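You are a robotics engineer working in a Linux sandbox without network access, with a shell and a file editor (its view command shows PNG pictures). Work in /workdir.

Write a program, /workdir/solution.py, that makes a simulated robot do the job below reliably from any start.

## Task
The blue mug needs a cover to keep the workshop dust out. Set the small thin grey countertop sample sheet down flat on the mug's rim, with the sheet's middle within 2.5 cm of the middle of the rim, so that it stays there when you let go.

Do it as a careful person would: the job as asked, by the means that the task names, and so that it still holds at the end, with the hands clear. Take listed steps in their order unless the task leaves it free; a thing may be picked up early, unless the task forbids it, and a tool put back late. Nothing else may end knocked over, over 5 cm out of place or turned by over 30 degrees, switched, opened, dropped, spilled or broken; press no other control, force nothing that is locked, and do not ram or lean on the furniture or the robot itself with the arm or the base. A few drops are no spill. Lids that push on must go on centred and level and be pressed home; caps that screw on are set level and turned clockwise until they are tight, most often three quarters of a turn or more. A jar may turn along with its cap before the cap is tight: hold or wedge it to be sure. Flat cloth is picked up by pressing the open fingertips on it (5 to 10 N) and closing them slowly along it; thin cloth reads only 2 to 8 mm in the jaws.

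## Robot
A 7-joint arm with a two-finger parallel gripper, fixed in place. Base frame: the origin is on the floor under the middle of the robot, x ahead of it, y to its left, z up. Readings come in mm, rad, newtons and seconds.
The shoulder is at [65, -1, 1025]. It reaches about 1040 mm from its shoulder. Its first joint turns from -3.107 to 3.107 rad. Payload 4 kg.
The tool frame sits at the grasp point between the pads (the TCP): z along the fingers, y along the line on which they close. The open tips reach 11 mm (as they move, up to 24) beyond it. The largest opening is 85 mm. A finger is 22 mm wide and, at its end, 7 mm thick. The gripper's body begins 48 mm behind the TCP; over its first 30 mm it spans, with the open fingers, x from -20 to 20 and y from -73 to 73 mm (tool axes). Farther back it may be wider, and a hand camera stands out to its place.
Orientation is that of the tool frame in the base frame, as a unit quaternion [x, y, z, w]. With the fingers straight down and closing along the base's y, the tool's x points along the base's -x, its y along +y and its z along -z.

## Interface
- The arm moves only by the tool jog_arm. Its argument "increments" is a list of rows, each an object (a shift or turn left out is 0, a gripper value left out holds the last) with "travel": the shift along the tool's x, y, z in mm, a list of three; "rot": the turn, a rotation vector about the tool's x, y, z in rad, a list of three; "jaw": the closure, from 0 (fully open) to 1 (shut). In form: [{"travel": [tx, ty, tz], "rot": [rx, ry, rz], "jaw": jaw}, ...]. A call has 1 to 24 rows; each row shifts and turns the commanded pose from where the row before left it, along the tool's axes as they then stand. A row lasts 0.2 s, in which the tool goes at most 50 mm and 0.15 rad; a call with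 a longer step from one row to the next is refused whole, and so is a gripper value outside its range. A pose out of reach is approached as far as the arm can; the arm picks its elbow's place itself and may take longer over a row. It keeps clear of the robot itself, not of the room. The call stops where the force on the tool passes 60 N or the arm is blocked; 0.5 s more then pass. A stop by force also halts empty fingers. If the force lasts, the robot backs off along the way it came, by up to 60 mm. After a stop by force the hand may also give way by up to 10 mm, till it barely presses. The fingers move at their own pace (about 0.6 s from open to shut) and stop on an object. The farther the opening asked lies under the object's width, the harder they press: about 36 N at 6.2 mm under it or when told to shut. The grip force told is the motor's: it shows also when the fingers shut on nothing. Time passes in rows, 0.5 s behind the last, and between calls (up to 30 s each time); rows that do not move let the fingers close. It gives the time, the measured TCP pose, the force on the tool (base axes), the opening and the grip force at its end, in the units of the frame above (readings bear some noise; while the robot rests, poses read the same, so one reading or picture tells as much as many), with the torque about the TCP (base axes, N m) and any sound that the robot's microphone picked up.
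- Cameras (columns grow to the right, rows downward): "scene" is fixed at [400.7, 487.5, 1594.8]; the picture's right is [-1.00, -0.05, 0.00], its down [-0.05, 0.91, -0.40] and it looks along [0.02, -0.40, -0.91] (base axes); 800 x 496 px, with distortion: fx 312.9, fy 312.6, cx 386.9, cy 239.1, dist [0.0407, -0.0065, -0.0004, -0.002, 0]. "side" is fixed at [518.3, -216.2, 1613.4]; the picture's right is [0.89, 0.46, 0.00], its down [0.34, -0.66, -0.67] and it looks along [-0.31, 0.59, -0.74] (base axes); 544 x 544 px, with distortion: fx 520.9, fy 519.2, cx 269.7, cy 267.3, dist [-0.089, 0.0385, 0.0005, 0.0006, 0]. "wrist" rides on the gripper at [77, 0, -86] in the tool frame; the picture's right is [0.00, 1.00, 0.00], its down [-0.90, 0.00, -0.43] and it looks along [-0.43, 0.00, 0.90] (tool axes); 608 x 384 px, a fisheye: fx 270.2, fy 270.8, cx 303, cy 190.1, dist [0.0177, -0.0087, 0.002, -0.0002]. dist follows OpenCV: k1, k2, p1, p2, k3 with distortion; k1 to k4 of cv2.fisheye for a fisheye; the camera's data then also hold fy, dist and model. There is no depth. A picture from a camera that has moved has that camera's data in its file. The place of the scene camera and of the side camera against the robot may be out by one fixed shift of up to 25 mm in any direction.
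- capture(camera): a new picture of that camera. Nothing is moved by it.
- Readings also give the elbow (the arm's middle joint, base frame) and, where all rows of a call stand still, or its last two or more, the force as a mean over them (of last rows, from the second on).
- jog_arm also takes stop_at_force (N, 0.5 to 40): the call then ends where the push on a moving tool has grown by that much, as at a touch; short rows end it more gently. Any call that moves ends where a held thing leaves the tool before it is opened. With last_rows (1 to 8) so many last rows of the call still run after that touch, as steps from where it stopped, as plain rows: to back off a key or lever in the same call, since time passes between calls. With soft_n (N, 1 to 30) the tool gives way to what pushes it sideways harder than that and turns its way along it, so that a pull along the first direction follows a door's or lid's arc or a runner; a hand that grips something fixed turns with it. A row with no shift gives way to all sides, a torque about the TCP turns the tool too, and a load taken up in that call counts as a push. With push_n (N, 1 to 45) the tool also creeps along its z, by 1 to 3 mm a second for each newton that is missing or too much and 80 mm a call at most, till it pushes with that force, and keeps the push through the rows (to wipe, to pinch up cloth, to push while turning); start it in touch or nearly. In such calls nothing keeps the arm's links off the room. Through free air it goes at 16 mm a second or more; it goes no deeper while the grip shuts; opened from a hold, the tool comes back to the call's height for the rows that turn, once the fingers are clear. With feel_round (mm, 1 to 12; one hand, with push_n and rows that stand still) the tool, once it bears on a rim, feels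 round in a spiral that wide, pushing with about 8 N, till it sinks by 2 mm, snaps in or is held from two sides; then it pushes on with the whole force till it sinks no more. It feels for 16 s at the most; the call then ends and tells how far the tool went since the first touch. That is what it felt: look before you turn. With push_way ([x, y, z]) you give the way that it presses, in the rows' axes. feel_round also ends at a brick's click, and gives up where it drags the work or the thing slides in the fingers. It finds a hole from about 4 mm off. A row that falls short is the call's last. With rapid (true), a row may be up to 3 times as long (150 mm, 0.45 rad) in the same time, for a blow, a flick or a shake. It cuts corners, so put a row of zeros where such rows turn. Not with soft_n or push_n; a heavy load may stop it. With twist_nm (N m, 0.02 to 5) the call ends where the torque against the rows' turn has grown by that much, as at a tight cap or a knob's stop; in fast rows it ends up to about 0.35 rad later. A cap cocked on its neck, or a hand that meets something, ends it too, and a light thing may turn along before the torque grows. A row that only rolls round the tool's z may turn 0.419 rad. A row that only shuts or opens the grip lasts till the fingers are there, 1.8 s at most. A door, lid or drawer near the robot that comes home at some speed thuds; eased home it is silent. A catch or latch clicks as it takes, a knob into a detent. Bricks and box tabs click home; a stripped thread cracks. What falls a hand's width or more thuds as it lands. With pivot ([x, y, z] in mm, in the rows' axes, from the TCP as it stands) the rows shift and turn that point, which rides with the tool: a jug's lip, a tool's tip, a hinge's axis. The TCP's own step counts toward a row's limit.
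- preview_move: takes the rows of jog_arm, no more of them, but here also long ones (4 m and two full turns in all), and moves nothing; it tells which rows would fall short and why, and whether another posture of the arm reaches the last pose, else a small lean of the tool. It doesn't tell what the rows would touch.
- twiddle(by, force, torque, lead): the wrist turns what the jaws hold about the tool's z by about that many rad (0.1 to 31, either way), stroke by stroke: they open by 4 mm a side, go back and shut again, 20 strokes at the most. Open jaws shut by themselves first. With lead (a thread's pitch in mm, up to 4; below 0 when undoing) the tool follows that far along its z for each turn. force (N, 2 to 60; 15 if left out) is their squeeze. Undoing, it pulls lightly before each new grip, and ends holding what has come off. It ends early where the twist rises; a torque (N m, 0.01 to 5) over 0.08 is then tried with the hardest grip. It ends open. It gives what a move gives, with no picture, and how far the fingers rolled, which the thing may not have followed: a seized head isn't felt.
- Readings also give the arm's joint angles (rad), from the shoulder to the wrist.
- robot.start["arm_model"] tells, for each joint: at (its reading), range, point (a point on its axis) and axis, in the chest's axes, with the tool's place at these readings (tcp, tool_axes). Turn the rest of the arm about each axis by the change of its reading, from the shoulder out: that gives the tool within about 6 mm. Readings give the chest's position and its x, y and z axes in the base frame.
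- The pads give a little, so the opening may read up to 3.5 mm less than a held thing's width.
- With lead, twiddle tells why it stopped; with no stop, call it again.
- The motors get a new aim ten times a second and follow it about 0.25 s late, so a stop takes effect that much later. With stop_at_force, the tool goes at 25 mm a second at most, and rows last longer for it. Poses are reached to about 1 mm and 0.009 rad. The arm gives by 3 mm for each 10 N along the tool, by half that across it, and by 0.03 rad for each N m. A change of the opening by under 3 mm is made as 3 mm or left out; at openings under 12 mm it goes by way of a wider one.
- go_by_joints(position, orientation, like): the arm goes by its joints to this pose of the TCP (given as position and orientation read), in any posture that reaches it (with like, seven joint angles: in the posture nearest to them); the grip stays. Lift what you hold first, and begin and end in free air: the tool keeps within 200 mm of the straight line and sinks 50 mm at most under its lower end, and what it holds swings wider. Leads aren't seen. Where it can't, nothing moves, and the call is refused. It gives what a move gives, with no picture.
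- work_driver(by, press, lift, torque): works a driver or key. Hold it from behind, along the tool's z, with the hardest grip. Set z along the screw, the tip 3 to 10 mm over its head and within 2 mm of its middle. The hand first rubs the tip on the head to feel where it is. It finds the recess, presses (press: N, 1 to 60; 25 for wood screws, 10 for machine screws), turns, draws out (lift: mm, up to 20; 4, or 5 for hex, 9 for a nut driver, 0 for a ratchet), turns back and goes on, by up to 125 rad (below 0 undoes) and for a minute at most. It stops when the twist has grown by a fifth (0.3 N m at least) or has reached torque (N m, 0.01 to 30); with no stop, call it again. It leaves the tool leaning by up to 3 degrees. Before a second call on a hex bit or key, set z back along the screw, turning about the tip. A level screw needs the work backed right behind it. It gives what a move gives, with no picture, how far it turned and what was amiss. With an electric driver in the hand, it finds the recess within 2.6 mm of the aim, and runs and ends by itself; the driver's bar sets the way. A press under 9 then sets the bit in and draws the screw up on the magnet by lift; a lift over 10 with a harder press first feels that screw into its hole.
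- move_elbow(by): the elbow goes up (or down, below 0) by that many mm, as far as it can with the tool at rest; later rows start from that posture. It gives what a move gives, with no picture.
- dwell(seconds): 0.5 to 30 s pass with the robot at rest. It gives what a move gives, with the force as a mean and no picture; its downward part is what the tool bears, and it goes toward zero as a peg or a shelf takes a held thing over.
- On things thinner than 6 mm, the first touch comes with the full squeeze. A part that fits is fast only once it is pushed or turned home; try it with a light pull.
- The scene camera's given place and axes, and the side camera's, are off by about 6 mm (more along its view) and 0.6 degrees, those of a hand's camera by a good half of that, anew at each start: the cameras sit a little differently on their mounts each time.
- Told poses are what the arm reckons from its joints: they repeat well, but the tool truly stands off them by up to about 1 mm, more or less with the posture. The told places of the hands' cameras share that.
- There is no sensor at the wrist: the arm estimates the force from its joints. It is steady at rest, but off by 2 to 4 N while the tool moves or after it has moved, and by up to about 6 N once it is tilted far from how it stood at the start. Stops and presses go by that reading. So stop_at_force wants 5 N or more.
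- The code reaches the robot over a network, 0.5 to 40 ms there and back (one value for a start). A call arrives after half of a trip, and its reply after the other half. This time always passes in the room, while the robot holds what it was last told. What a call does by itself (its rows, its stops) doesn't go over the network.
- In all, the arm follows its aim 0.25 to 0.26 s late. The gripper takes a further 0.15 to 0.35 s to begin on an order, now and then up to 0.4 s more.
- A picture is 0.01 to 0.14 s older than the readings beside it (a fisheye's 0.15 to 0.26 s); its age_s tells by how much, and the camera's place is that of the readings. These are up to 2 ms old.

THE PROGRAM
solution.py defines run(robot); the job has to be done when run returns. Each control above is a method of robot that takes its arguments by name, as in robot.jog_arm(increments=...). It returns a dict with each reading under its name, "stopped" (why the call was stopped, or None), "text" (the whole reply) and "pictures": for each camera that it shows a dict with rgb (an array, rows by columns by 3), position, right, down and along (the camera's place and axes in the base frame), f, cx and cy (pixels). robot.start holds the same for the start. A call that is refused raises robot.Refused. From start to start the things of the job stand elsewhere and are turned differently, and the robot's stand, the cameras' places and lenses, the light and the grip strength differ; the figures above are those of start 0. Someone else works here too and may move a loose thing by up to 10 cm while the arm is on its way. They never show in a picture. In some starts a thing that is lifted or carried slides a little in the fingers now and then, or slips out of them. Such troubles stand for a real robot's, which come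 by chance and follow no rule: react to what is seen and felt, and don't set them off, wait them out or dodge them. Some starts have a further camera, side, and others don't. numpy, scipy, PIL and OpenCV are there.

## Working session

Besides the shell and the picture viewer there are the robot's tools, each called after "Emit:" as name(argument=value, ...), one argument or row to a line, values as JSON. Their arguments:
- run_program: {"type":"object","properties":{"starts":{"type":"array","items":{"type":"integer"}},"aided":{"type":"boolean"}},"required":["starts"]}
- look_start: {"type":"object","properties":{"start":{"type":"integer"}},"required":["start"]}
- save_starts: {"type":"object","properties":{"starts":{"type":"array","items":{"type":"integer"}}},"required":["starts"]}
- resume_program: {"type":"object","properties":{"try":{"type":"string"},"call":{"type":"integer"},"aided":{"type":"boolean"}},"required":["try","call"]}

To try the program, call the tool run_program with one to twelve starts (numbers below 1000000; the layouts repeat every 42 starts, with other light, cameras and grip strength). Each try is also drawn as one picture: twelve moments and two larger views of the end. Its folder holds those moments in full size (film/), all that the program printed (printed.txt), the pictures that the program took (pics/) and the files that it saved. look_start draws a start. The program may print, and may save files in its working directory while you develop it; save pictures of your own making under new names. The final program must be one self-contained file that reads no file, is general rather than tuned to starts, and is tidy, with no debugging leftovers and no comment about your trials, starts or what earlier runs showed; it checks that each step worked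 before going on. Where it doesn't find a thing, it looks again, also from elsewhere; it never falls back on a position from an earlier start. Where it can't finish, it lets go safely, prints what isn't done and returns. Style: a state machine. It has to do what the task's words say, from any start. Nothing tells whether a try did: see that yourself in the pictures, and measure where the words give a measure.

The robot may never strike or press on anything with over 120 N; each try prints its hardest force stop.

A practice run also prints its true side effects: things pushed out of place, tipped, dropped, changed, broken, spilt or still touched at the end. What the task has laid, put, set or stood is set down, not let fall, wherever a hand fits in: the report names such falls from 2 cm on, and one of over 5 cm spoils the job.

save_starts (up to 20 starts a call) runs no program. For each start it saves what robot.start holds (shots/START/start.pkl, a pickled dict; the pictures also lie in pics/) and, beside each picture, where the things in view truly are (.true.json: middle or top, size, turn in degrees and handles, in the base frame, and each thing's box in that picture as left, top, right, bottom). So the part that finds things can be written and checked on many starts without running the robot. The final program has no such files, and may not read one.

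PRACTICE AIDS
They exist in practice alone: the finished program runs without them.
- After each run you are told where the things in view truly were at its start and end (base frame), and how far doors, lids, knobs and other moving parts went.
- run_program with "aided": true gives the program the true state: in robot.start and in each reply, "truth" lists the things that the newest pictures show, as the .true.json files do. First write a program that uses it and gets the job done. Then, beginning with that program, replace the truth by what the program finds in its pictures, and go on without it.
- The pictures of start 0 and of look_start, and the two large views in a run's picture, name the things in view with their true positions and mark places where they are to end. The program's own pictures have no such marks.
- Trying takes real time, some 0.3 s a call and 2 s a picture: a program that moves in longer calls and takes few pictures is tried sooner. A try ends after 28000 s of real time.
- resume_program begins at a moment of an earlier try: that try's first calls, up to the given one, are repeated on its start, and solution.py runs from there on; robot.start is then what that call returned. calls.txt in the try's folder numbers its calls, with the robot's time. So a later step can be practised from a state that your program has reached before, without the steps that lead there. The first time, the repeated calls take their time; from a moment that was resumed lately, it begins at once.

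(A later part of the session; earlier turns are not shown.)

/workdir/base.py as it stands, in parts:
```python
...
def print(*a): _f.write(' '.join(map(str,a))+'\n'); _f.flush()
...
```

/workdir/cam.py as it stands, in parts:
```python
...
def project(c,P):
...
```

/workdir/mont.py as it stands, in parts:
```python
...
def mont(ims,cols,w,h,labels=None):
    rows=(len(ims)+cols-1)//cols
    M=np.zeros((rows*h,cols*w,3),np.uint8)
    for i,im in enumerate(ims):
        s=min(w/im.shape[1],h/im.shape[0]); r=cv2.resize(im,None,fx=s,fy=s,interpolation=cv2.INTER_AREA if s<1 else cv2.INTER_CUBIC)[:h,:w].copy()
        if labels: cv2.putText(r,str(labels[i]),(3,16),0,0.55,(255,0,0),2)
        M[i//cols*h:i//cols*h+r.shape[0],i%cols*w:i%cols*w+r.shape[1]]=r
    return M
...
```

```bash
cd /workdir; ls; ls runs; cat base.py; cat cam.py; cat mont.py; cat vr.py
```

```text
base.py
cam.py
dump.py
geo.py
mont.py
pics
runs
shots
solution.py
start0
tmp
vr.py
004_start0
005_start0
005_start1
005_start3
006_start1
006_start13
006_start3
007_start27
008_start10
008_start11
008_start12
008_start14
008_start15
008_start16
008_start2
008_start4
008_start5
008_start6
008_start8
008_start9
009_start2
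010_start10
010_start11
010_start12
010_start14
010_start15
010_start16
010_start17
010_start4
010_start5
010_start6
010_start8
010_start9
import numpy as np, pickle
from scipy.spatial.transform import Rotation as Rot
_f=open('log.txt','w')
def print(*a): _f.write(' '.join(map(str,a))+'\n'); _f.flush()
def down(yaw,pitch=0.0):
    return Rot.from_euler('z',yaw).as_matrix()@np.diag([-1.,1,-1])@Rot.from_euler('y',pitch).as_matrix()
def wrap(a): return (a+np.pi)%(2*np.pi)-np.pi
def rodr(k,a):
    K=np.array([[0,-k[2],k[1]],[k[2],0,-k[0]],[-k[1],k[0],0]])
    return np.eye(3)+np.sin(a)*K+(1-np.cos(a))*K@K
class Kin:
    def __init__(s,start):
        m=start['arm_model']; C=np.array(start['chest axes']).T; o=np.array(start['chest position'])
        s.at=np.array(m['at']); s.range=np.array(m['range'])
        s.pt=np.array(m['point'])@C.T+o; s.ax=np.array(m['axis'])@C.T; s.ax/=np.linalg.norm(s.ax,axis=1)[:,None]
        s.p0=C@m['tcp']+o; s.R0=C@np.array(m['tool_axes']).T
    def fk(s,q):
        R=np.eye(3); t=np.zeros(3); P=[];A=[]
        for i in range(7):
            P.append(R@s.pt[i]+t); A.append(R@s.ax[i])
            Ri=rodr(s.ax[i],q[i]-s.at[i]); t=t+R@(s.pt[i]-Ri@s.pt[i]); R=R@Ri
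        return R@s.p0+t,R@s.R0,np.array(P),np.array(A)
    def ik(s,p,R):
        az=np.arctan2(p[1]-s.pt[0][1],p[0]-s.pt[0][0]); yaw=np.arctan2(-R[0,1],R[1,1])
        q=np.array([az,0.5,0,1.2,0,1.44,wrap(np.pi-az+yaw)]); free=[0,1,3,4,5,6]
        for it in range(40):
            x,X,P,A=s.fk(q)
            e=np.r_[p-x,300*Rot.from_matrix(R@X.T).as_rotvec()]
            if np.linalg.norm(e)<0.3:
                q[6]=wrap(q[6]); return q if np.all((q>s.range[:,0]+0.03)&(q<s.range[:,1]-0.03)) else None
            J=np.r_[np.cross(A,x-P).T,300*A.T][:,free]
            d=np.linalg.solve(J.T@J+25*np.eye(6),J.T@e)
            q[free]+=d*min(1,0.4/np.abs(d).max()); q[3]=max(q[3],0.05)
        return None
class Arm:
    def __init__(s,robot):
        s.r=robot; s.last=robot.start; s.log=[]; s.kin=Kin(robot.start); s.sync()
    def sync(s): s.cp,s.cR=s.p,s.R
    @property
    def p(s): return np.array(s.last['position'],float)
    @property
    def R(s): return Rot.from_quat(s.last['orientation']).as_matrix()
    def show(s,tag):
        l=s.last; print(tag,'t',l['time_s'],'p',l['position'],'rv',np.round(Rot.from_matrix(s.cR.T@s.R).as_rotvec(),3),'F',l['contact_force'],'w',l['width'],'gf',l['gripper_force'],'stop',(l['stopped'] or '')[:40],'j',l['joint angles'])
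    def move(s,p,R=None,step=40,jaw=None,tag='move',turn=0.13,**k):
        p0,R0=s.cp,s.cR; R=R0 if R is None else R
        rv=Rot.from_matrix(R0.T@R).as_rotvec(); d=np.array(p)-p0
        n=int(max(1,np.ceil(np.linalg.norm(d)/step),np.ceil(np.linalg.norm(rv)/turn)))
        rows=[]
        for i in range(n):
            Ri=R0@Rot.from_rotvec(rv*i/n).as_matrix()
            row={'travel':(Ri.T@d/n).tolist(),'rot':(rv/n).tolist()}
            if jaw is not None: row['jaw']=jaw
            rows.append(row)
        s.cp,s.cR=np.array(p,float),R
        for i in range(0,len(rows),24):
            s.last=s.r.jog_arm(increments=rows[i:i+24],**k)
            if s.last['stopped']:
                s.cp=s.cp+ d/np.linalg.norm(d)*((s.p-s.cp)@d/np.linalg.norm(d)); break
        s.show(tag+' '+str(np.round(p,1)))
    def joints(s,p,R):
        q=s.kin.ik(np.array(p,float),R); print('ik',q)
        s.last=s.r.go_by_joints(position=list(map(float,p)),orientation=Rot.from_matrix(R).as_quat().tolist(),like=q.tolist())
        s.cp,s.cR=np.array(p,float),R; s.show('joints '+str(p))
    def jaw(s,w):
        s.last=s.r.jog_arm(increments=[{'jaw':float(1-w/85)}]); s.show('jaw %.1f'%w)
    def dwell(s,t=0.5): s.last=s.r.dwell(seconds=t)
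    def cap(s,cam='wrist'):
        r=s.r.capture(camera=cam); s.log.append((cam,r,s.last)); return r
    def save(s): pickle.dump(s.log,open('log.pkl','wb'))
def tr(r,n): return [t for t in r['truth'] if t['name'].startswith(n)][0]
import numpy as np,cv2
def project(c,P):
    d=np.asarray(P,float)-c['position']
    x,y,z=d@np.array(c['right']),d@np.array(c['down']),d@np.array(c['along'])
    k=c['dist']
    if c['model']=='fisheye':
        r=np.hypot(x,y)+1e-9; t=np.arctan2(r,z); t2=t*t
        s=t*(1+t2*(k[0]+t2*(k[1]+t2*(k[2]+t2*k[3]))))/r; u,v=x*s,y*s
    else:
        x,y=x/z,y/z; r2=x*x+y*y; g=1+r2*(k[0]+r2*(k[1]+r2*k[4]))
        u=x*g+2*k[2]*x*y+k[3]*(r2+2*x*x); v=y*g+k[2]*(r2+2*y*y)+2*k[3]*x*y
    return np.stack([c['cx']+c['f']*u,c['cy']+c['fy']*v],-1)
import pickle,json,numpy as np,cv2,sys
def mont(ims,cols,w,h,labels=None):
    rows=(len(ims)+cols-1)//cols
    M=np.zeros((rows*h,cols*w,3),np.uint8)
    for i,im in enumerate(ims):
        s=min(w/im.shape[1],h/im.shape[0]); r=cv2.resize(im,None,fx=s,fy=s,interpolation=cv2.INTER_AREA if s<1 else cv2.INTER_CUBIC)[:h,:w].copy()
        if labels: cv2.putText(r,str(labels[i]),(3,16),0,0.55,(255,0,0),2)
        M[i//cols*h:i//cols*h+r.shape[0],i%cols*w:i%cols*w+r.shape[1]]=r
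    return M
if __name__=='__main__':
    cam=sys.argv[1]; ss=list(range(int(sys.argv[2]),int(sys.argv[3])))
    ims=[pickle.load(open(f'shots/{s}/start.pkl','rb'))['pictures'][cam]['rgb'] for s in ss]
    cv2.imwrite('tmp/m.png',mont(ims,4,480,320,ss)[...,::-1])
import sys,glob,cv2,os
from mont import mont
d=sys.argv[1]; pat=sys.argv[2] if len(sys.argv)>2 else 'wrist'
fs=sorted(glob.glob(f'{d}/pics/*{pat}*.png'))
if len(sys.argv)>3: fs=fs[int(sys.argv[3]):int(sys.argv[4])]
ims=[cv2.imread(f)[...,::-1] for f in fs]
cv2.imwrite('tmp/m.png',mont(ims,3,608,384,[os.path.basename(f) for f in fs])[...,::-1])
```

```bash
cd /workdir; cat solution.py | sed -n '150,420p'; cat geo.py
```

```text
import json,numpy as np
def tip(w): return 11+np.sqrt(57.15**2-(37.6-(85-w)/2)**2)-43.04
for s in range(42):
    t=json.load(open(f'shots/{s}/pics/000_scene.true.json'))['things']
    sh=np.array(t[0]['centre'][:2]); m=t[1]; y=np.radians(m['yaw']); hd=np.array([np.cos(y),np.sin(y)]); mc=np.array(m['centre'][:2])-19*hd
    u=np.array([1,-1])/2**.5; v=np.array([1,1])/2**.5
    d=mc-sh; h=mc+70*hd-sh
    print(s,'mug u,v',round(d@u),round(d@v),'handle',round(h@u),round(h@v),' reach sheet',round(np.hypot(sh[0]-60,sh[1])),'mug',round(np.hypot(mc[0]-60,mc[1])),' sheet uv',round(sh@u),round(sh@v),'mug uv',round(mc@u),round(mc@v))
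```

```bash
cd /workdir; sed -n '78,200p' solution.py; python3 geo.py; cat shots/0/pics/000_scene.true.json; ls runs/010_start4 runs/010_start4/pics
```

```text
        for off in np.arange(-30,31,5.):
            p=np.array(s['centre'][:2])+off*R[:2,0]
            q=kin.ik(np.r_[p,930],R)
            if q is None or abs(q[6])>2.7: continue
            def dist(c):
                d=R[:2,:2].T@(c-p); return np.hypot(max(abs(d[0])-16,0),max(abs(d[1])-70,0))
            cl=min([dist(mc)-39]+[dist(mc+k*hd)-7 for k in (45,55,65,70)])
            cost=abs(off)+5*max(0,20-cl)+abs(q[6])-3*np.sign((mc-p)@R[:2,0])
            if best is None or cost<best[0]: best=(cost,p,R,off,cl)
    return best
def run(robot):
    a=Arm(robot); T={}
    def look(tag):
        r=a.cap()
        for t in r['truth']:
            n=t['name'][:3]
            if n in('cou','mug'):
                if n in T and (np.abs(np.array(T[n]['centre'])-t['centre']).max()>2 ) and not(n=='cou' and a.last['gripper_force']>3): print('CHANGE',tag,a.last['time_s'],n,T[n]['centre'],T[n]['yaw'],'->',t['centre'],t['yaw'],t['tilt'],'tcp',a.p)
                T[n]=t
        if a.last['gripper_force']>3: print('INHAND',tag,np.round(a.R.T@(np.array(T['cou']['centre'])-a.p),1),T['cou']['tilt'],T['cou']['foot_top_z'],a.last['width'],a.last['gripper_force'])
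        a.log[-1]+=(tag,)
    for t in robot.start['truth']: T[t['name'][:3]]=t
    mc,_=mugc(T['mug']); az=np.arctan2(mc[1],mc[0]-60)
    e=np.array([np.cos(az),np.sin(az),0]); t=np.array([-e[1],e[0],0])
    R=down(az+np.pi,np.radians(25))
    camp=np.array([60,0,1330])+420*e; p=camp-R@[77,0,-86]
    a.joints(p+70*t,R); a.dwell(); look('survey1')
    a.move(p-70*t); a.dwell(); look('survey2')
    try:
      for attempt in range(5):
        b=plan(T['cou'],T['mug'],a.kin); print('plan',b[3:],)
        _,p,R,off,cl=b
        z=1060
        while a.kin.ik(np.r_[p,z],R) is None: z-=10
        a.joints(np.r_[p,z],R); a.jaw(66); look('above')
        ok=False
        for z in (985,950,922):
            a.move(np.r_[p,z]); a.dwell(); look('z%d'%z)
            b=plan(T['cou'],T['mug'],a.kin)
            if np.linalg.norm(b[1]-p)>3: break
        else: ok=True
        if not ok: a.move(np.r_[p,1020]); continue
        a.move(np.r_[p,895],step=2,stop_at_force=5); look('touch')
        a.move(a.cp+[0,0,2.5]); a.jaw(47); look('grip')
        if a.last['width']<50: print('MISSED'); a.jaw(66); a.move(np.r_[p,1020]); continue
        zg=a.p[2]
        def lost():
            if a.last['width']<50:
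                print('LOST',a.last['stopped'],a.p); a.dwell(); look('lost'); a.jaw(66); a.move(np.r_[a.cp[:2],1040]); look('lost2'); return True
        a.move(a.cp+[0,0,15],step=8); look('lift')
        if lost(): continue
        a.move(np.r_[p,1030],step=20); look('high')
        if lost(): continue
        good=False
        for k in range(3):
            mc,_=mugc(T['mug']); g=mc+off*R[:2,0]
            if k==0 and np.linalg.norm(g-a.cp[:2])>150:
                d=g-a.cp[:2]; a.move(np.r_[g-d/np.linalg.norm(d)*110,1030],step=25); look('near')
                if a.last['width']<50: break
                mc,_=mugc(T['mug']); g=mc+off*R[:2,0]
            a.move(np.r_[g,1030],step=20); a.dwell(); look('over')
            if a.last['width']<50: break
            if np.linalg.norm(mugc(T['mug'])[0]-mc)>3: continue
            a.move(np.r_[g,1015],step=10); a.dwell(); look('low')
            if np.linalg.norm(mugc(T['mug'])[0]-mc)>3: continue
            good=True; break
        if lost(): continue
        a.move(np.r_[g,1000],step=1.5,stop_at_force=5); look('set')
        a.jaw(64); look('open'); a.move(a.cp+[0,0,40],step=15); look('up')
        print('FINAL',np.array(T['cou']['centre'])-np.r_[mugc(T['mug'])[0],0],T['cou']['tilt'])
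        break
    finally: a.save()
0 mug u,v -434 126 handle -504 133  reach sheet 440 mug 548  sheet uv 265 422 mug uv -169 548
1 mug u,v -188 -65 handle -127 -99  reach sheet 545 mug 450  sheet uv 222 557 mug uv 34 492
2 mug u,v 42 93 handle -11 138  reach sheet 395 mug 467  sheet uv -127 399 mug uv -85 492
3 mug u,v -304 19 handle -305 89  reach sheet 568 mug 655  sheet uv 54 610 mug uv -249 629
4 mug u,v -116 80 handle -167 127  reach sheet 377 mug 454  sheet uv 107 414 mug uv -9 493
5 mug u,v -229 74 handle -164 101  reach sheet 403 mug 522  sheet uv 58 445 mug uv -171 519
6 mug u,v -26 -124 handle -30 -54  reach sheet 672 mug 546  sheet uv 176 701 mug uv 151 577
7 mug u,v -490 -97 handle -558 -82  reach sheet 709 mug 513  sheet uv 424 640 mug uv -66 543
8 mug u,v -214 40 handle -149 64  reach sheet 496 mug 511  sheet uv 208 511 mug uv -7 551
9 mug u,v -294 39 handle -300 109  reach sheet 508 mug 450  sheet uv 342 453 mug uv 48 492
10 mug u,v 72 -133 handle 8 -104  reach sheet 623 mug 505  sheet uv 99 663 mug uv 171 530
11 mug u,v -197 42 handle -205 112  reach sheet 538 mug 592  sheet uv 103 577 mug uv -94 619
12 mug u,v -38 -97 handle -87 -148  reach sheet 572 mug 479  sheet uv 6 613 mug uv -32 516
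13 mug u,v -204 -61 handle -262 -21  reach sheet 510 mug 500  sheet uv 26 552 mug uv -178 491
14 mug u,v 80 -78 handle 10 -83  reach sheet 564 mug 492  sheet uv 43 606 mug uv 123 528
15 mug u,v -381 -81 handle -365 -149  reach sheet 583 mug 451  sheet uv 310 560 mug uv -71 479
16 mug u,v -100 157 handle -142 101  reach sheet 474 mug 618  sheet uv 149 504 mug uv 49 661
17 mug u,v -126 41 handle -135 110  reach sheet 486 mug 577  sheet uv -125 499 mug uv -252 539
18 mug u,v -166 -70 handle -117 -120  reach sheet 562 mug 503  sheet uv 95 602 mug uv -71 533
19 mug u,v -127 125 handle -96 62  reach sheet 418 mug 558  sheet uv 40 460 mug uv -87 585
20 mug u,v -545 43 handle -601 0  reach sheet 547 mug 527  sheet uv 371 480 mug uv -174 523
21 mug u,v -235 -77 handle -177 -38  reach sheet 507 mug 517  sheet uv -13 547 mug uv -248 470
22 mug u,v -105 -29 handle -173 -9  reach sheet 555 mug 470  sheet uv 394 472 mug uv 288 443
23 mug u,v 198 31 handle 266 16  reach sheet 546 mug 557  sheet uv -110 567 mug uv 87 598
24 mug u,v -61 166 handle -74 235  reach sheet 456 mug 590  sheet uv 255 446 mug uv 195 612
25 mug u,v -51 -172 handle -120 -183  reach sheet 642 mug 469  sheet uv 79 683 mug uv 28 511
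26 mug u,v -155 197 handle -99 155  reach sheet 383 mug 586  sheet uv 91 422 mug uv -64 619
27 mug u,v -236 -136 handle -271 -75  reach sheet 650 mug 466  sheet uv 289 644 mug uv 53 508
28 mug u,v -135 215 handle -77 253  reach sheet 422 mug 559  sheet uv 305 372 mug uv 170 587
29 mug u,v -183 59 handle -119 86  reach sheet 576 mug 555  sheet uv 363 521 mug uv 180 580
30 mug u,v -186 53 handle -166 120  reach sheet 492 mug 591  sheet uv -7 532 mug uv -193 585
31 mug u,v -239 55 handle -175 27  reach sheet 399 mug 461  sheet uv 145 428 mug uv -94 483
32 mug u,v -619 74 handle -630 143  reach sheet 496 mug 499  sheet uv 395 391 mug uv -223 465
33 mug u,v 172 89 handle 220 141  reach sheet 479 mug 639  sheet uv 219 488 mug uv 392 577
34 mug u,v -163 35 handle -222 -3  reach sheet 541 mug 580  sheet uv 110 579 mug uv -53 614
35 mug u,v -291 162 handle -356 136  reach sheet 385 mug 588  sheet uv 105 422 mug uv -186 584
36 mug u,v -218 -79 handle -158 -42  reach sheet 443 mug 422  sheet uv 47 486 mug uv -170 407
37 mug u,v -339 84 handle -369 147  reach sheet 418 mug 552  sheet uv 132 451 mug uv -208 535
38 mug u,v -621 170 handle -575 117  reach sheet 478 mug 585  sheet uv 378 383 mug uv -243 553
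39 mug u,v 171 162 handle 177 232  reach sheet 394 mug 497  sheet uv -169 375 mug uv 2 538
40 mug u,v -321 -75 handle -256 -47  reach sheet 652 mug 558  sheet uv 244 663 mug uv -77 588
41 mug u,v -182 29 handle -122 -7  reach sheet 544 mug 509  sheet uv 312 515 mug uv 129 544
{"time_s": 0.0, "things": [{"name": "countertop sample", "centre": [486.0, 111.0, 891.0], "size": [95.0, 52.0, 4.0], "yaw": -45.0, "tilt": 0, "foot_top_z": [889.0, 893.0], "box": [336, 201, 376, 238]}, {"name": "mug", "centre": [256.0, 522.0, 936.0], "size": [116.0, 78.0, 95.0], "yaw": 129.0, "tilt": 0, "foot_top_z": [889.0, 984.0], "handles": [[222.0, 563.0, 944.0]], "box": [430, 381, 488, 450]}]}runs/010_start4:
calls.txt
film
film.png
log.pkl
log.txt
pics
printed.txt
solution.py

runs/010_start4/pics:
000_scene.json
000_scene.png
000_side.json
000_side.png
000_wrist.json
000_wrist.png
004_wrist.json
004_wrist.png
007_wrist.json
007_wrist.png
011_wrist.json
011_wrist.png
014_wrist.json
014_wrist.png
017_wrist.json
017_wrist.png
021_wrist.json
021_wrist.png
023_wrist.json
023_wrist.png
027_wrist.json
027_wrist.png
029_wrist.json
029_wrist.png
031_wrist.json
031_wrist.png
035_wrist.json
035_wrist.png
038_wrist.json
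038_wrist.png
040_wrist.json
040_wrist.png
043_wrist.json
043_wrist.png
045_wrist.json
045_wrist.png
```

```bash
cd /workdir; python3 vr.py runs/010_start4 wrist 0 12
```

```text
(no output)
```

View /workdir/tmp/m.png

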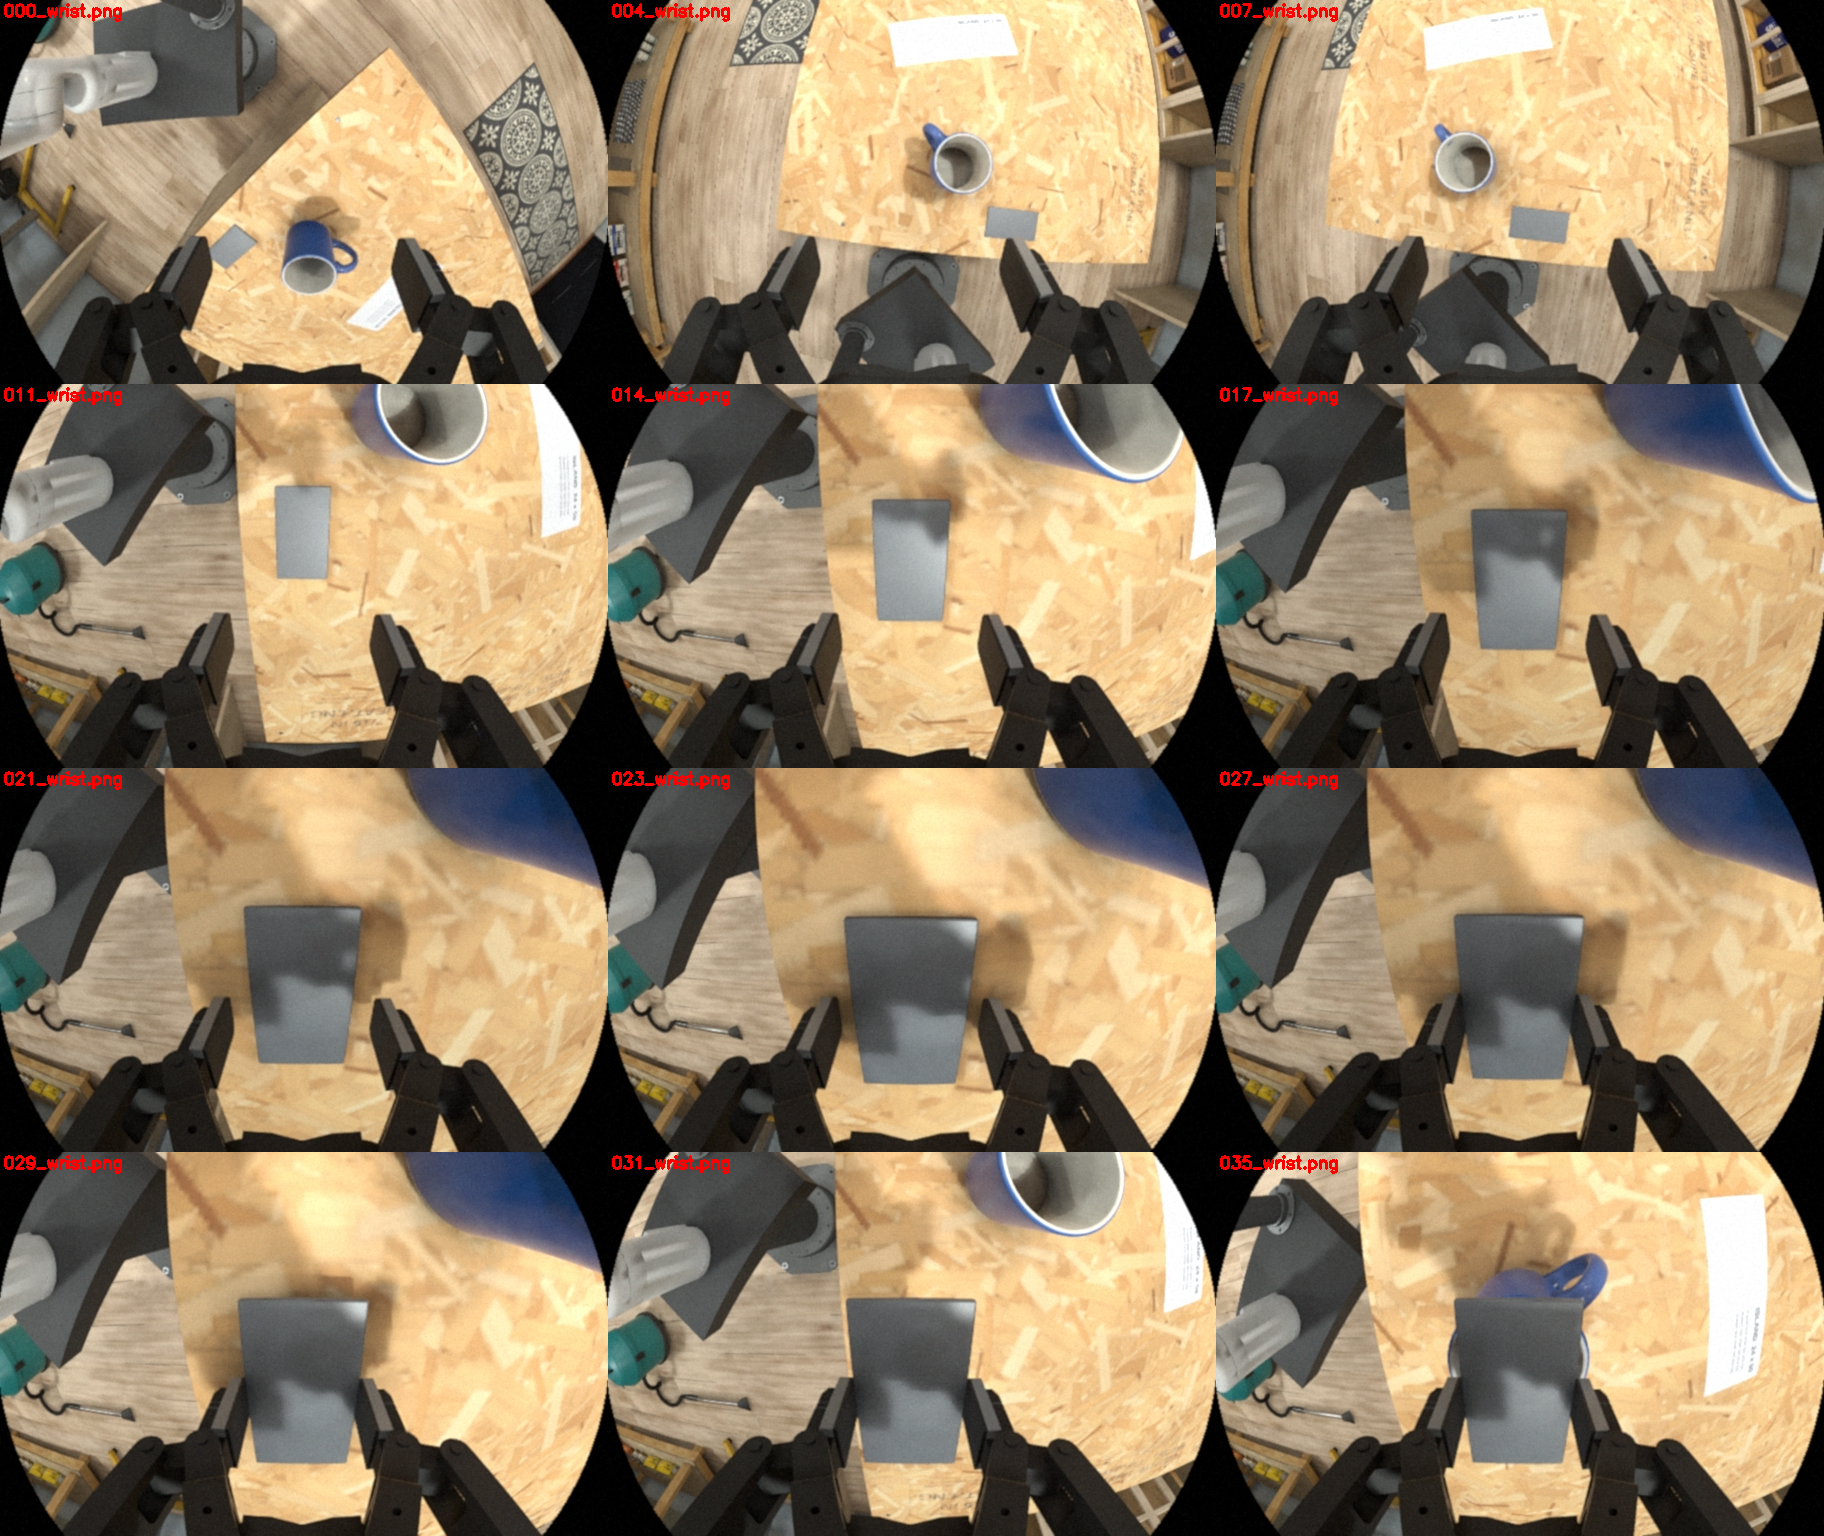

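```bash
cd /workdir; cat > data.py <<'E'
import pickle,glob,numpy as np
def tr(r,n):
    l=[t for t in r.get('truth',[]) if t['name'].startswith(n)]
    return l[0] if l else None
def mugc(m):
    y=np.radians(m['yaw']); return np.array(m['centre'][:2])-19*np.array([np.cos(y),np.sin(y)])
def load(pat):
    for f in sorted(glob.glob(pat)):
        for e in pickle.load(open(f,'rb')):
            if len(e)==4 and e[0]=='wrist': yield f.split('/')[1],e[3],e[1]['pictures']['wrist'],e[1],e[2]
E
cat > stat.py <<'E'
from data import *
from cam import project
import cv2
def samp(c,P):
    uv=project(c,P).astype(np.float32).reshape(-1,1,2)
    return cv2.remap(c['rgb'],uv,None,cv2.INTER_LINEAR).reshape(-1,3).astype(float)
for run,tag,c,r,l in list(load('runs/009*/log.pkl'))+list(load('runs/010*/log.pkl')):
    if tag not in('survey1','z950'): continue
    s=tr(r,'cou'); 
    if s is None: continue
    y=np.radians(s['yaw']); A=np.array([[np.cos(y),np.sin(y),0],[-np.sin(y),np.cos(y),0]])
    g=np.stack(np.meshgrid(np.linspace(-40,40,20),np.linspace(-20,20,10)),-1).reshape(-1,2)
    I=samp(c,np.array(s['centre'])+g@A); O=samp(c,np.array(s['centre'])+np.r_[g*[1,.3]+[0,42],g*[.2,1]+[65,0]]@A)
    w=lambda X:np.round(np.percentile((X[:,0]-X[:,2])/(X[:,0]+X[:,2]+20),[3,50,97]),2)
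    print(run,tag,'in',np.median(I,0),w(I),'out',np.median(O,0),w(O))
for s in range(0,60,3):
    st=pickle.load(open(f'shots/{s}/start.pkl','rb')); print(s,st['position'],np.round(st['orientation'],2),st['chest position'],st['arm_model']['point'][:2],np.round(st['pictures']['scene']['position']),np.round(st['pictures']['side']['position']),round(st['pictures']['wrist']['f']))
E
mv stat.py st1.py; python3 st1.py
```

```text
009_start2 survey1 in [119. 124. 127.] [-0.04 -0.03  0.02] out [194.  163.5 119. ] [0.17 0.23 0.27]
009_start2 z950 in [111. 117. 121.] [-0.05 -0.04 -0.03] out [184. 154. 108.] [0.16 0.24 0.28]
010_start10 survey1 in [150. 148. 143.] [0.01 0.02 0.07] out [236. 197. 140.] [0.2  0.24 0.3 ]
010_start10 z950 in [127.5 123.5 119. ] [0.   0.03 0.04] out [237. 193. 135.] [0.22 0.26 0.32]
010_start11 survey1 in [184.5 182.  186. ] [-0.01 -0.01  0.  ] out [244. 202. 151.] [0.14 0.22 0.28]
010_start11 z950 in [149. 149. 155.] [-0.02 -0.01  0.01] out [238. 188. 138.] [0.19 0.25 0.32]
010_start11 z950 in [151.  151.5 158. ] [-0.02 -0.01  0.  ] out [241.  189.  139.5] [0.2  0.25 0.32]
010_start14 survey1 in [129.5 133.  135. ] [-0.03 -0.02 -0.  ] out [199. 171. 125.] [0.07 0.22 0.27]
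010_start14 z950 in [104.  110.  111.5] [-0.04 -0.03 -0.  ] out [187.  157.5 113. ] [0.12 0.23 0.28]
010_start16 survey1 in [154.  180.  200.5] [-0.13 -0.12 -0.12] out [211.  213.  177.5] [0.05 0.08 0.15]
010_start16 z950 in [131. 155. 176.] [-0.14 -0.13 -0.12] out [226. 222. 182.] [0.04 0.11 0.21]
010_start4 survey1 in [159. 163. 163.] [-0.02 -0.01  0.04] out [254. 218. 155.] [0.19 0.23 0.27]
010_start4 z950 in [127. 132. 133.] [-0.03 -0.02 -0.  ] out [218. 181. 127.] [0.21 0.25 0.31]
010_start6 survey1 in [140. 139. 140.] [-0.16  0.    0.12] out [209. 165. 116.] [0.22 0.27 0.32]
010_start6 z950 in [71. 68. 68.] [-0.01  0.01  0.04] out [194. 147.  99.] [0.22 0.29 0.34]
010_start6 z950 in [ 99.  99. 102.] [-0.02 -0.01  0.02] out [90.5 88.5 93.5] [-0.24  0.03  0.29]
010_start6 z950 in [74. 72. 73.] [-0.01  0.    0.02] out [210. 165. 119.] [-0.23  0.26  0.31]
010_start8 survey1 in [136. 139. 138.] [-0.02 -0.01  0.01] out [215. 178. 125.] [0.18 0.25 0.27]
010_start8 z950 in [119. 123. 124.] [-0.03 -0.01  0.01] out [208. 169. 117.] [0.15 0.26 0.31]
010_start9 survey1 in [108. 114. 121.] [-0.06 -0.05  0.16] out [198. 166. 124.] [0.16 0.21 0.26]
010_start9 z950 in [106.5 108.5 107. ] [-0.07 -0.05  0.11] out [194. 162. 121.] [0.08 0.2  0.28]
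0 [148.9, 345.6, 1171.1] [0. 1. 0. 0.] [0.0, 0.0, 1024.9] [[60.0, 0.0, -128.4], [65.2, -1.2, 0.0]] [ 401.  488. 1595.] [ 518. -216. 1613.] 270
3 [84.5, 420.8, 1096.6] [ 0.  1. -0.  0.] [0.1, 0.0, 1025.0] [[60.0, 0.0, -128.4], [65.4, -0.1, 0.0]] [ 413. -473. 1616.] [ 749.  110. 1494.] 270
6 [338.0, 270.7, 1096.9] [0. 1. 0. 0.] [-0.0, 0.2, 1024.8] [[60.0, 0.0, -128.4], [63.4, -4.1, 0.0]] [  76.  645. 1447.] [ 683.  -63. 1628.] 270
9 [438.0, -139.8, 1097.2] [0. 1. 0. 0.] [-0.0, 0.1, 1024.9] [[60.0, 0.0, -128.4], [60.7, -5.3, 0.0]] [  56.  479. 1441.] [ 774. -317. 1455.] 270
12 [162.7, 338.9, 1096.9] [0. 1. 0. 0.] [0.0, 0.0, 1024.8] [[60.0, 0.0, -128.4], [65.1, -1.6, 0.0]] [  73.  641. 1445.] [ 828.  131. 1442.] 270
15 [268.7, 262.9, 1148.1] [0. 1. 0. 0.] [-0.0, -0.0, 1024.7] [[60.0, 0.0, -128.4], [64.2, -3.4, 0.0]] [  69.  635. 1604.] [ 785.  -53. 1650.] 270
18 [45.1, 373.6, 1097.1] [0. 1. 0. 0.] [0.0, -0.1, 1024.8] [[60.0, 0.0, -128.4], [65.4, 0.1, 0.0]] [ 390.  488. 1436.] [ 342.  787. 1644.] 270
21 [333.2, 316.9, 1204.3] [-0.  1.  0.  0.] [-0.1, -0.0, 1024.9] [[60.0, 0.0, -128.4], [64.1, -3.5, 0.0]] [  62.  635. 1599.] [  -2.  948. 1435.] 270
24 [432.1, -55.7, 1141.9] [ 0.  1. -0.  0.] [0.1, -0.0, 1024.7] [[60.0, 0.0, -128.4], [62.8, -4.6, 0.0]] [ 230.  480. 1602.] [ 828.  344. 1617.] 270
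27 [191.7, 324.0, 1141.9] [-0.  1.  0.  0.] [0.1, -0.1, 1024.5] [[60.0, 0.0, -128.4], [65.0, -2.1, 0.0]] [ 410.  497. 1594.] [ 818. -140. 1582.] 270
30 [12.0, 375.8, 1187.5] [0. 1. 0. 0.] [0.0, 0.1, 1024.9] [[60.0, 0.0, -128.4], [65.3, -1.1, 0.0]] [ 221.  634. 1597.] [ 928.  102. 1804.] 270
33 [441.8, -128.3, 1137.4] [0. 1. 0. 0.] [-0.1, 0.0, 1024.8] [[60.0, 0.0, -128.4], [59.9, -5.4, 0.0]] [  56.  625. 1446.] [ 888. -364. 1453.] 270
36 [85.8, 366.2, 1168.2] [0. 1. 0. 0.] [-0.1, 0.0, 1024.8] [[60.0, 0.0, -128.4], [65.4, -0.4, 0.0]] [ 399.  633. 1597.] [ 676.  166. 1573.] 270
39 [386.2, 166.9, 1141.4] [0. 1. 0. 0.] [0.1, 0.0, 1024.8] [[60.0, 0.0, -128.4], [59.8, -5.4, 0.0]] [  48.  483. 1438.] [-204.  549. 1523.] 270
42 [429.4, 164.1, 1121.3] [-0.  1.  0.  0.] [0.1, -0.0, 1024.7] [[60.0, 0.0, -128.4], [59.5, -5.4, 0.0]] [  64.  491. 1437.] [ 945.  316. 1438.] 270
45 [424.1, 177.4, 1189.8] [-0.  1.  0.  0.] [-0.1, -0.1, 1024.8] [[60.0, 0.0, -128.4], [60.6, -5.3, 0.0]] [  67.  638. 1600.] [ -19.  727. 1588.] 270
48 [290.4, 355.9, 1097.2] [-0.  1.  0.  0.] [0.0, -0.0, 1024.8] [[60.0, 0.0, -128.4], [64.5, -2.9, 0.0]] [  62.  652. 1595.] [  65. 1092. 1681.] 270
51 [294.1, 234.6, 1176.6] [-0.  1.  0.  0.] [0.1, -0.0, 1024.9] [[60.0, 0.0, -128.4], [63.8, -3.8, 0.0]] [  62. -481. 1602.] [ 823. -261. 1447.] 270
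54 [353.5, 294.2, 1150.7] [-0.  1.  0.  0.] [0.0, -0.0, 1024.7] [[60.0, 0.0, -128.4], [63.8, -3.8, 0.0]] [  67.  640. 1600.] [  20.  687. 1586.] 270
57 [448.8, -99.3, 1097.0] [0. 1. 0. 0.] [0.0, -0.1, 1025.0] [[60.0, 0.0, -128.4], [61.0, -5.3, 0.0]] [ 234.  489. 1598.] [-200.  422. 1489.] 270
```

```bash
cd /workdir; cat > rimv.py <<'E'
from data import *
from cam import project
from mont import mont
import cv2
ims=[];lab=[]
for run,tag,c,r,l in list(load('runs/010*/log.pkl')):
    if tag not in('survey1','above','near','over','low','up'): continue
    if run[4:] not in ('start16','start11','start14','start9'): continue
    m=tr(r,'mug')
    if m is None: continue
    g=np.arange(-90,90,.6); X,Y=np.meshgrid(g,-g); mc=mugc(m)
    uv=project(c,np.stack([X+mc[0],Y+mc[1],X*0+984],-1)).astype(np.float32)
    ims.append(cv2.remap(c['rgb'],uv,None,cv2.INTER_LINEAR)); lab.append(run[4:]+tag)
cv2.imwrite('tmp/m.png',mont(ims,6,300,300,lab)[...,::-1])
E
python3 rimv.py
```

```text
(no output)
```

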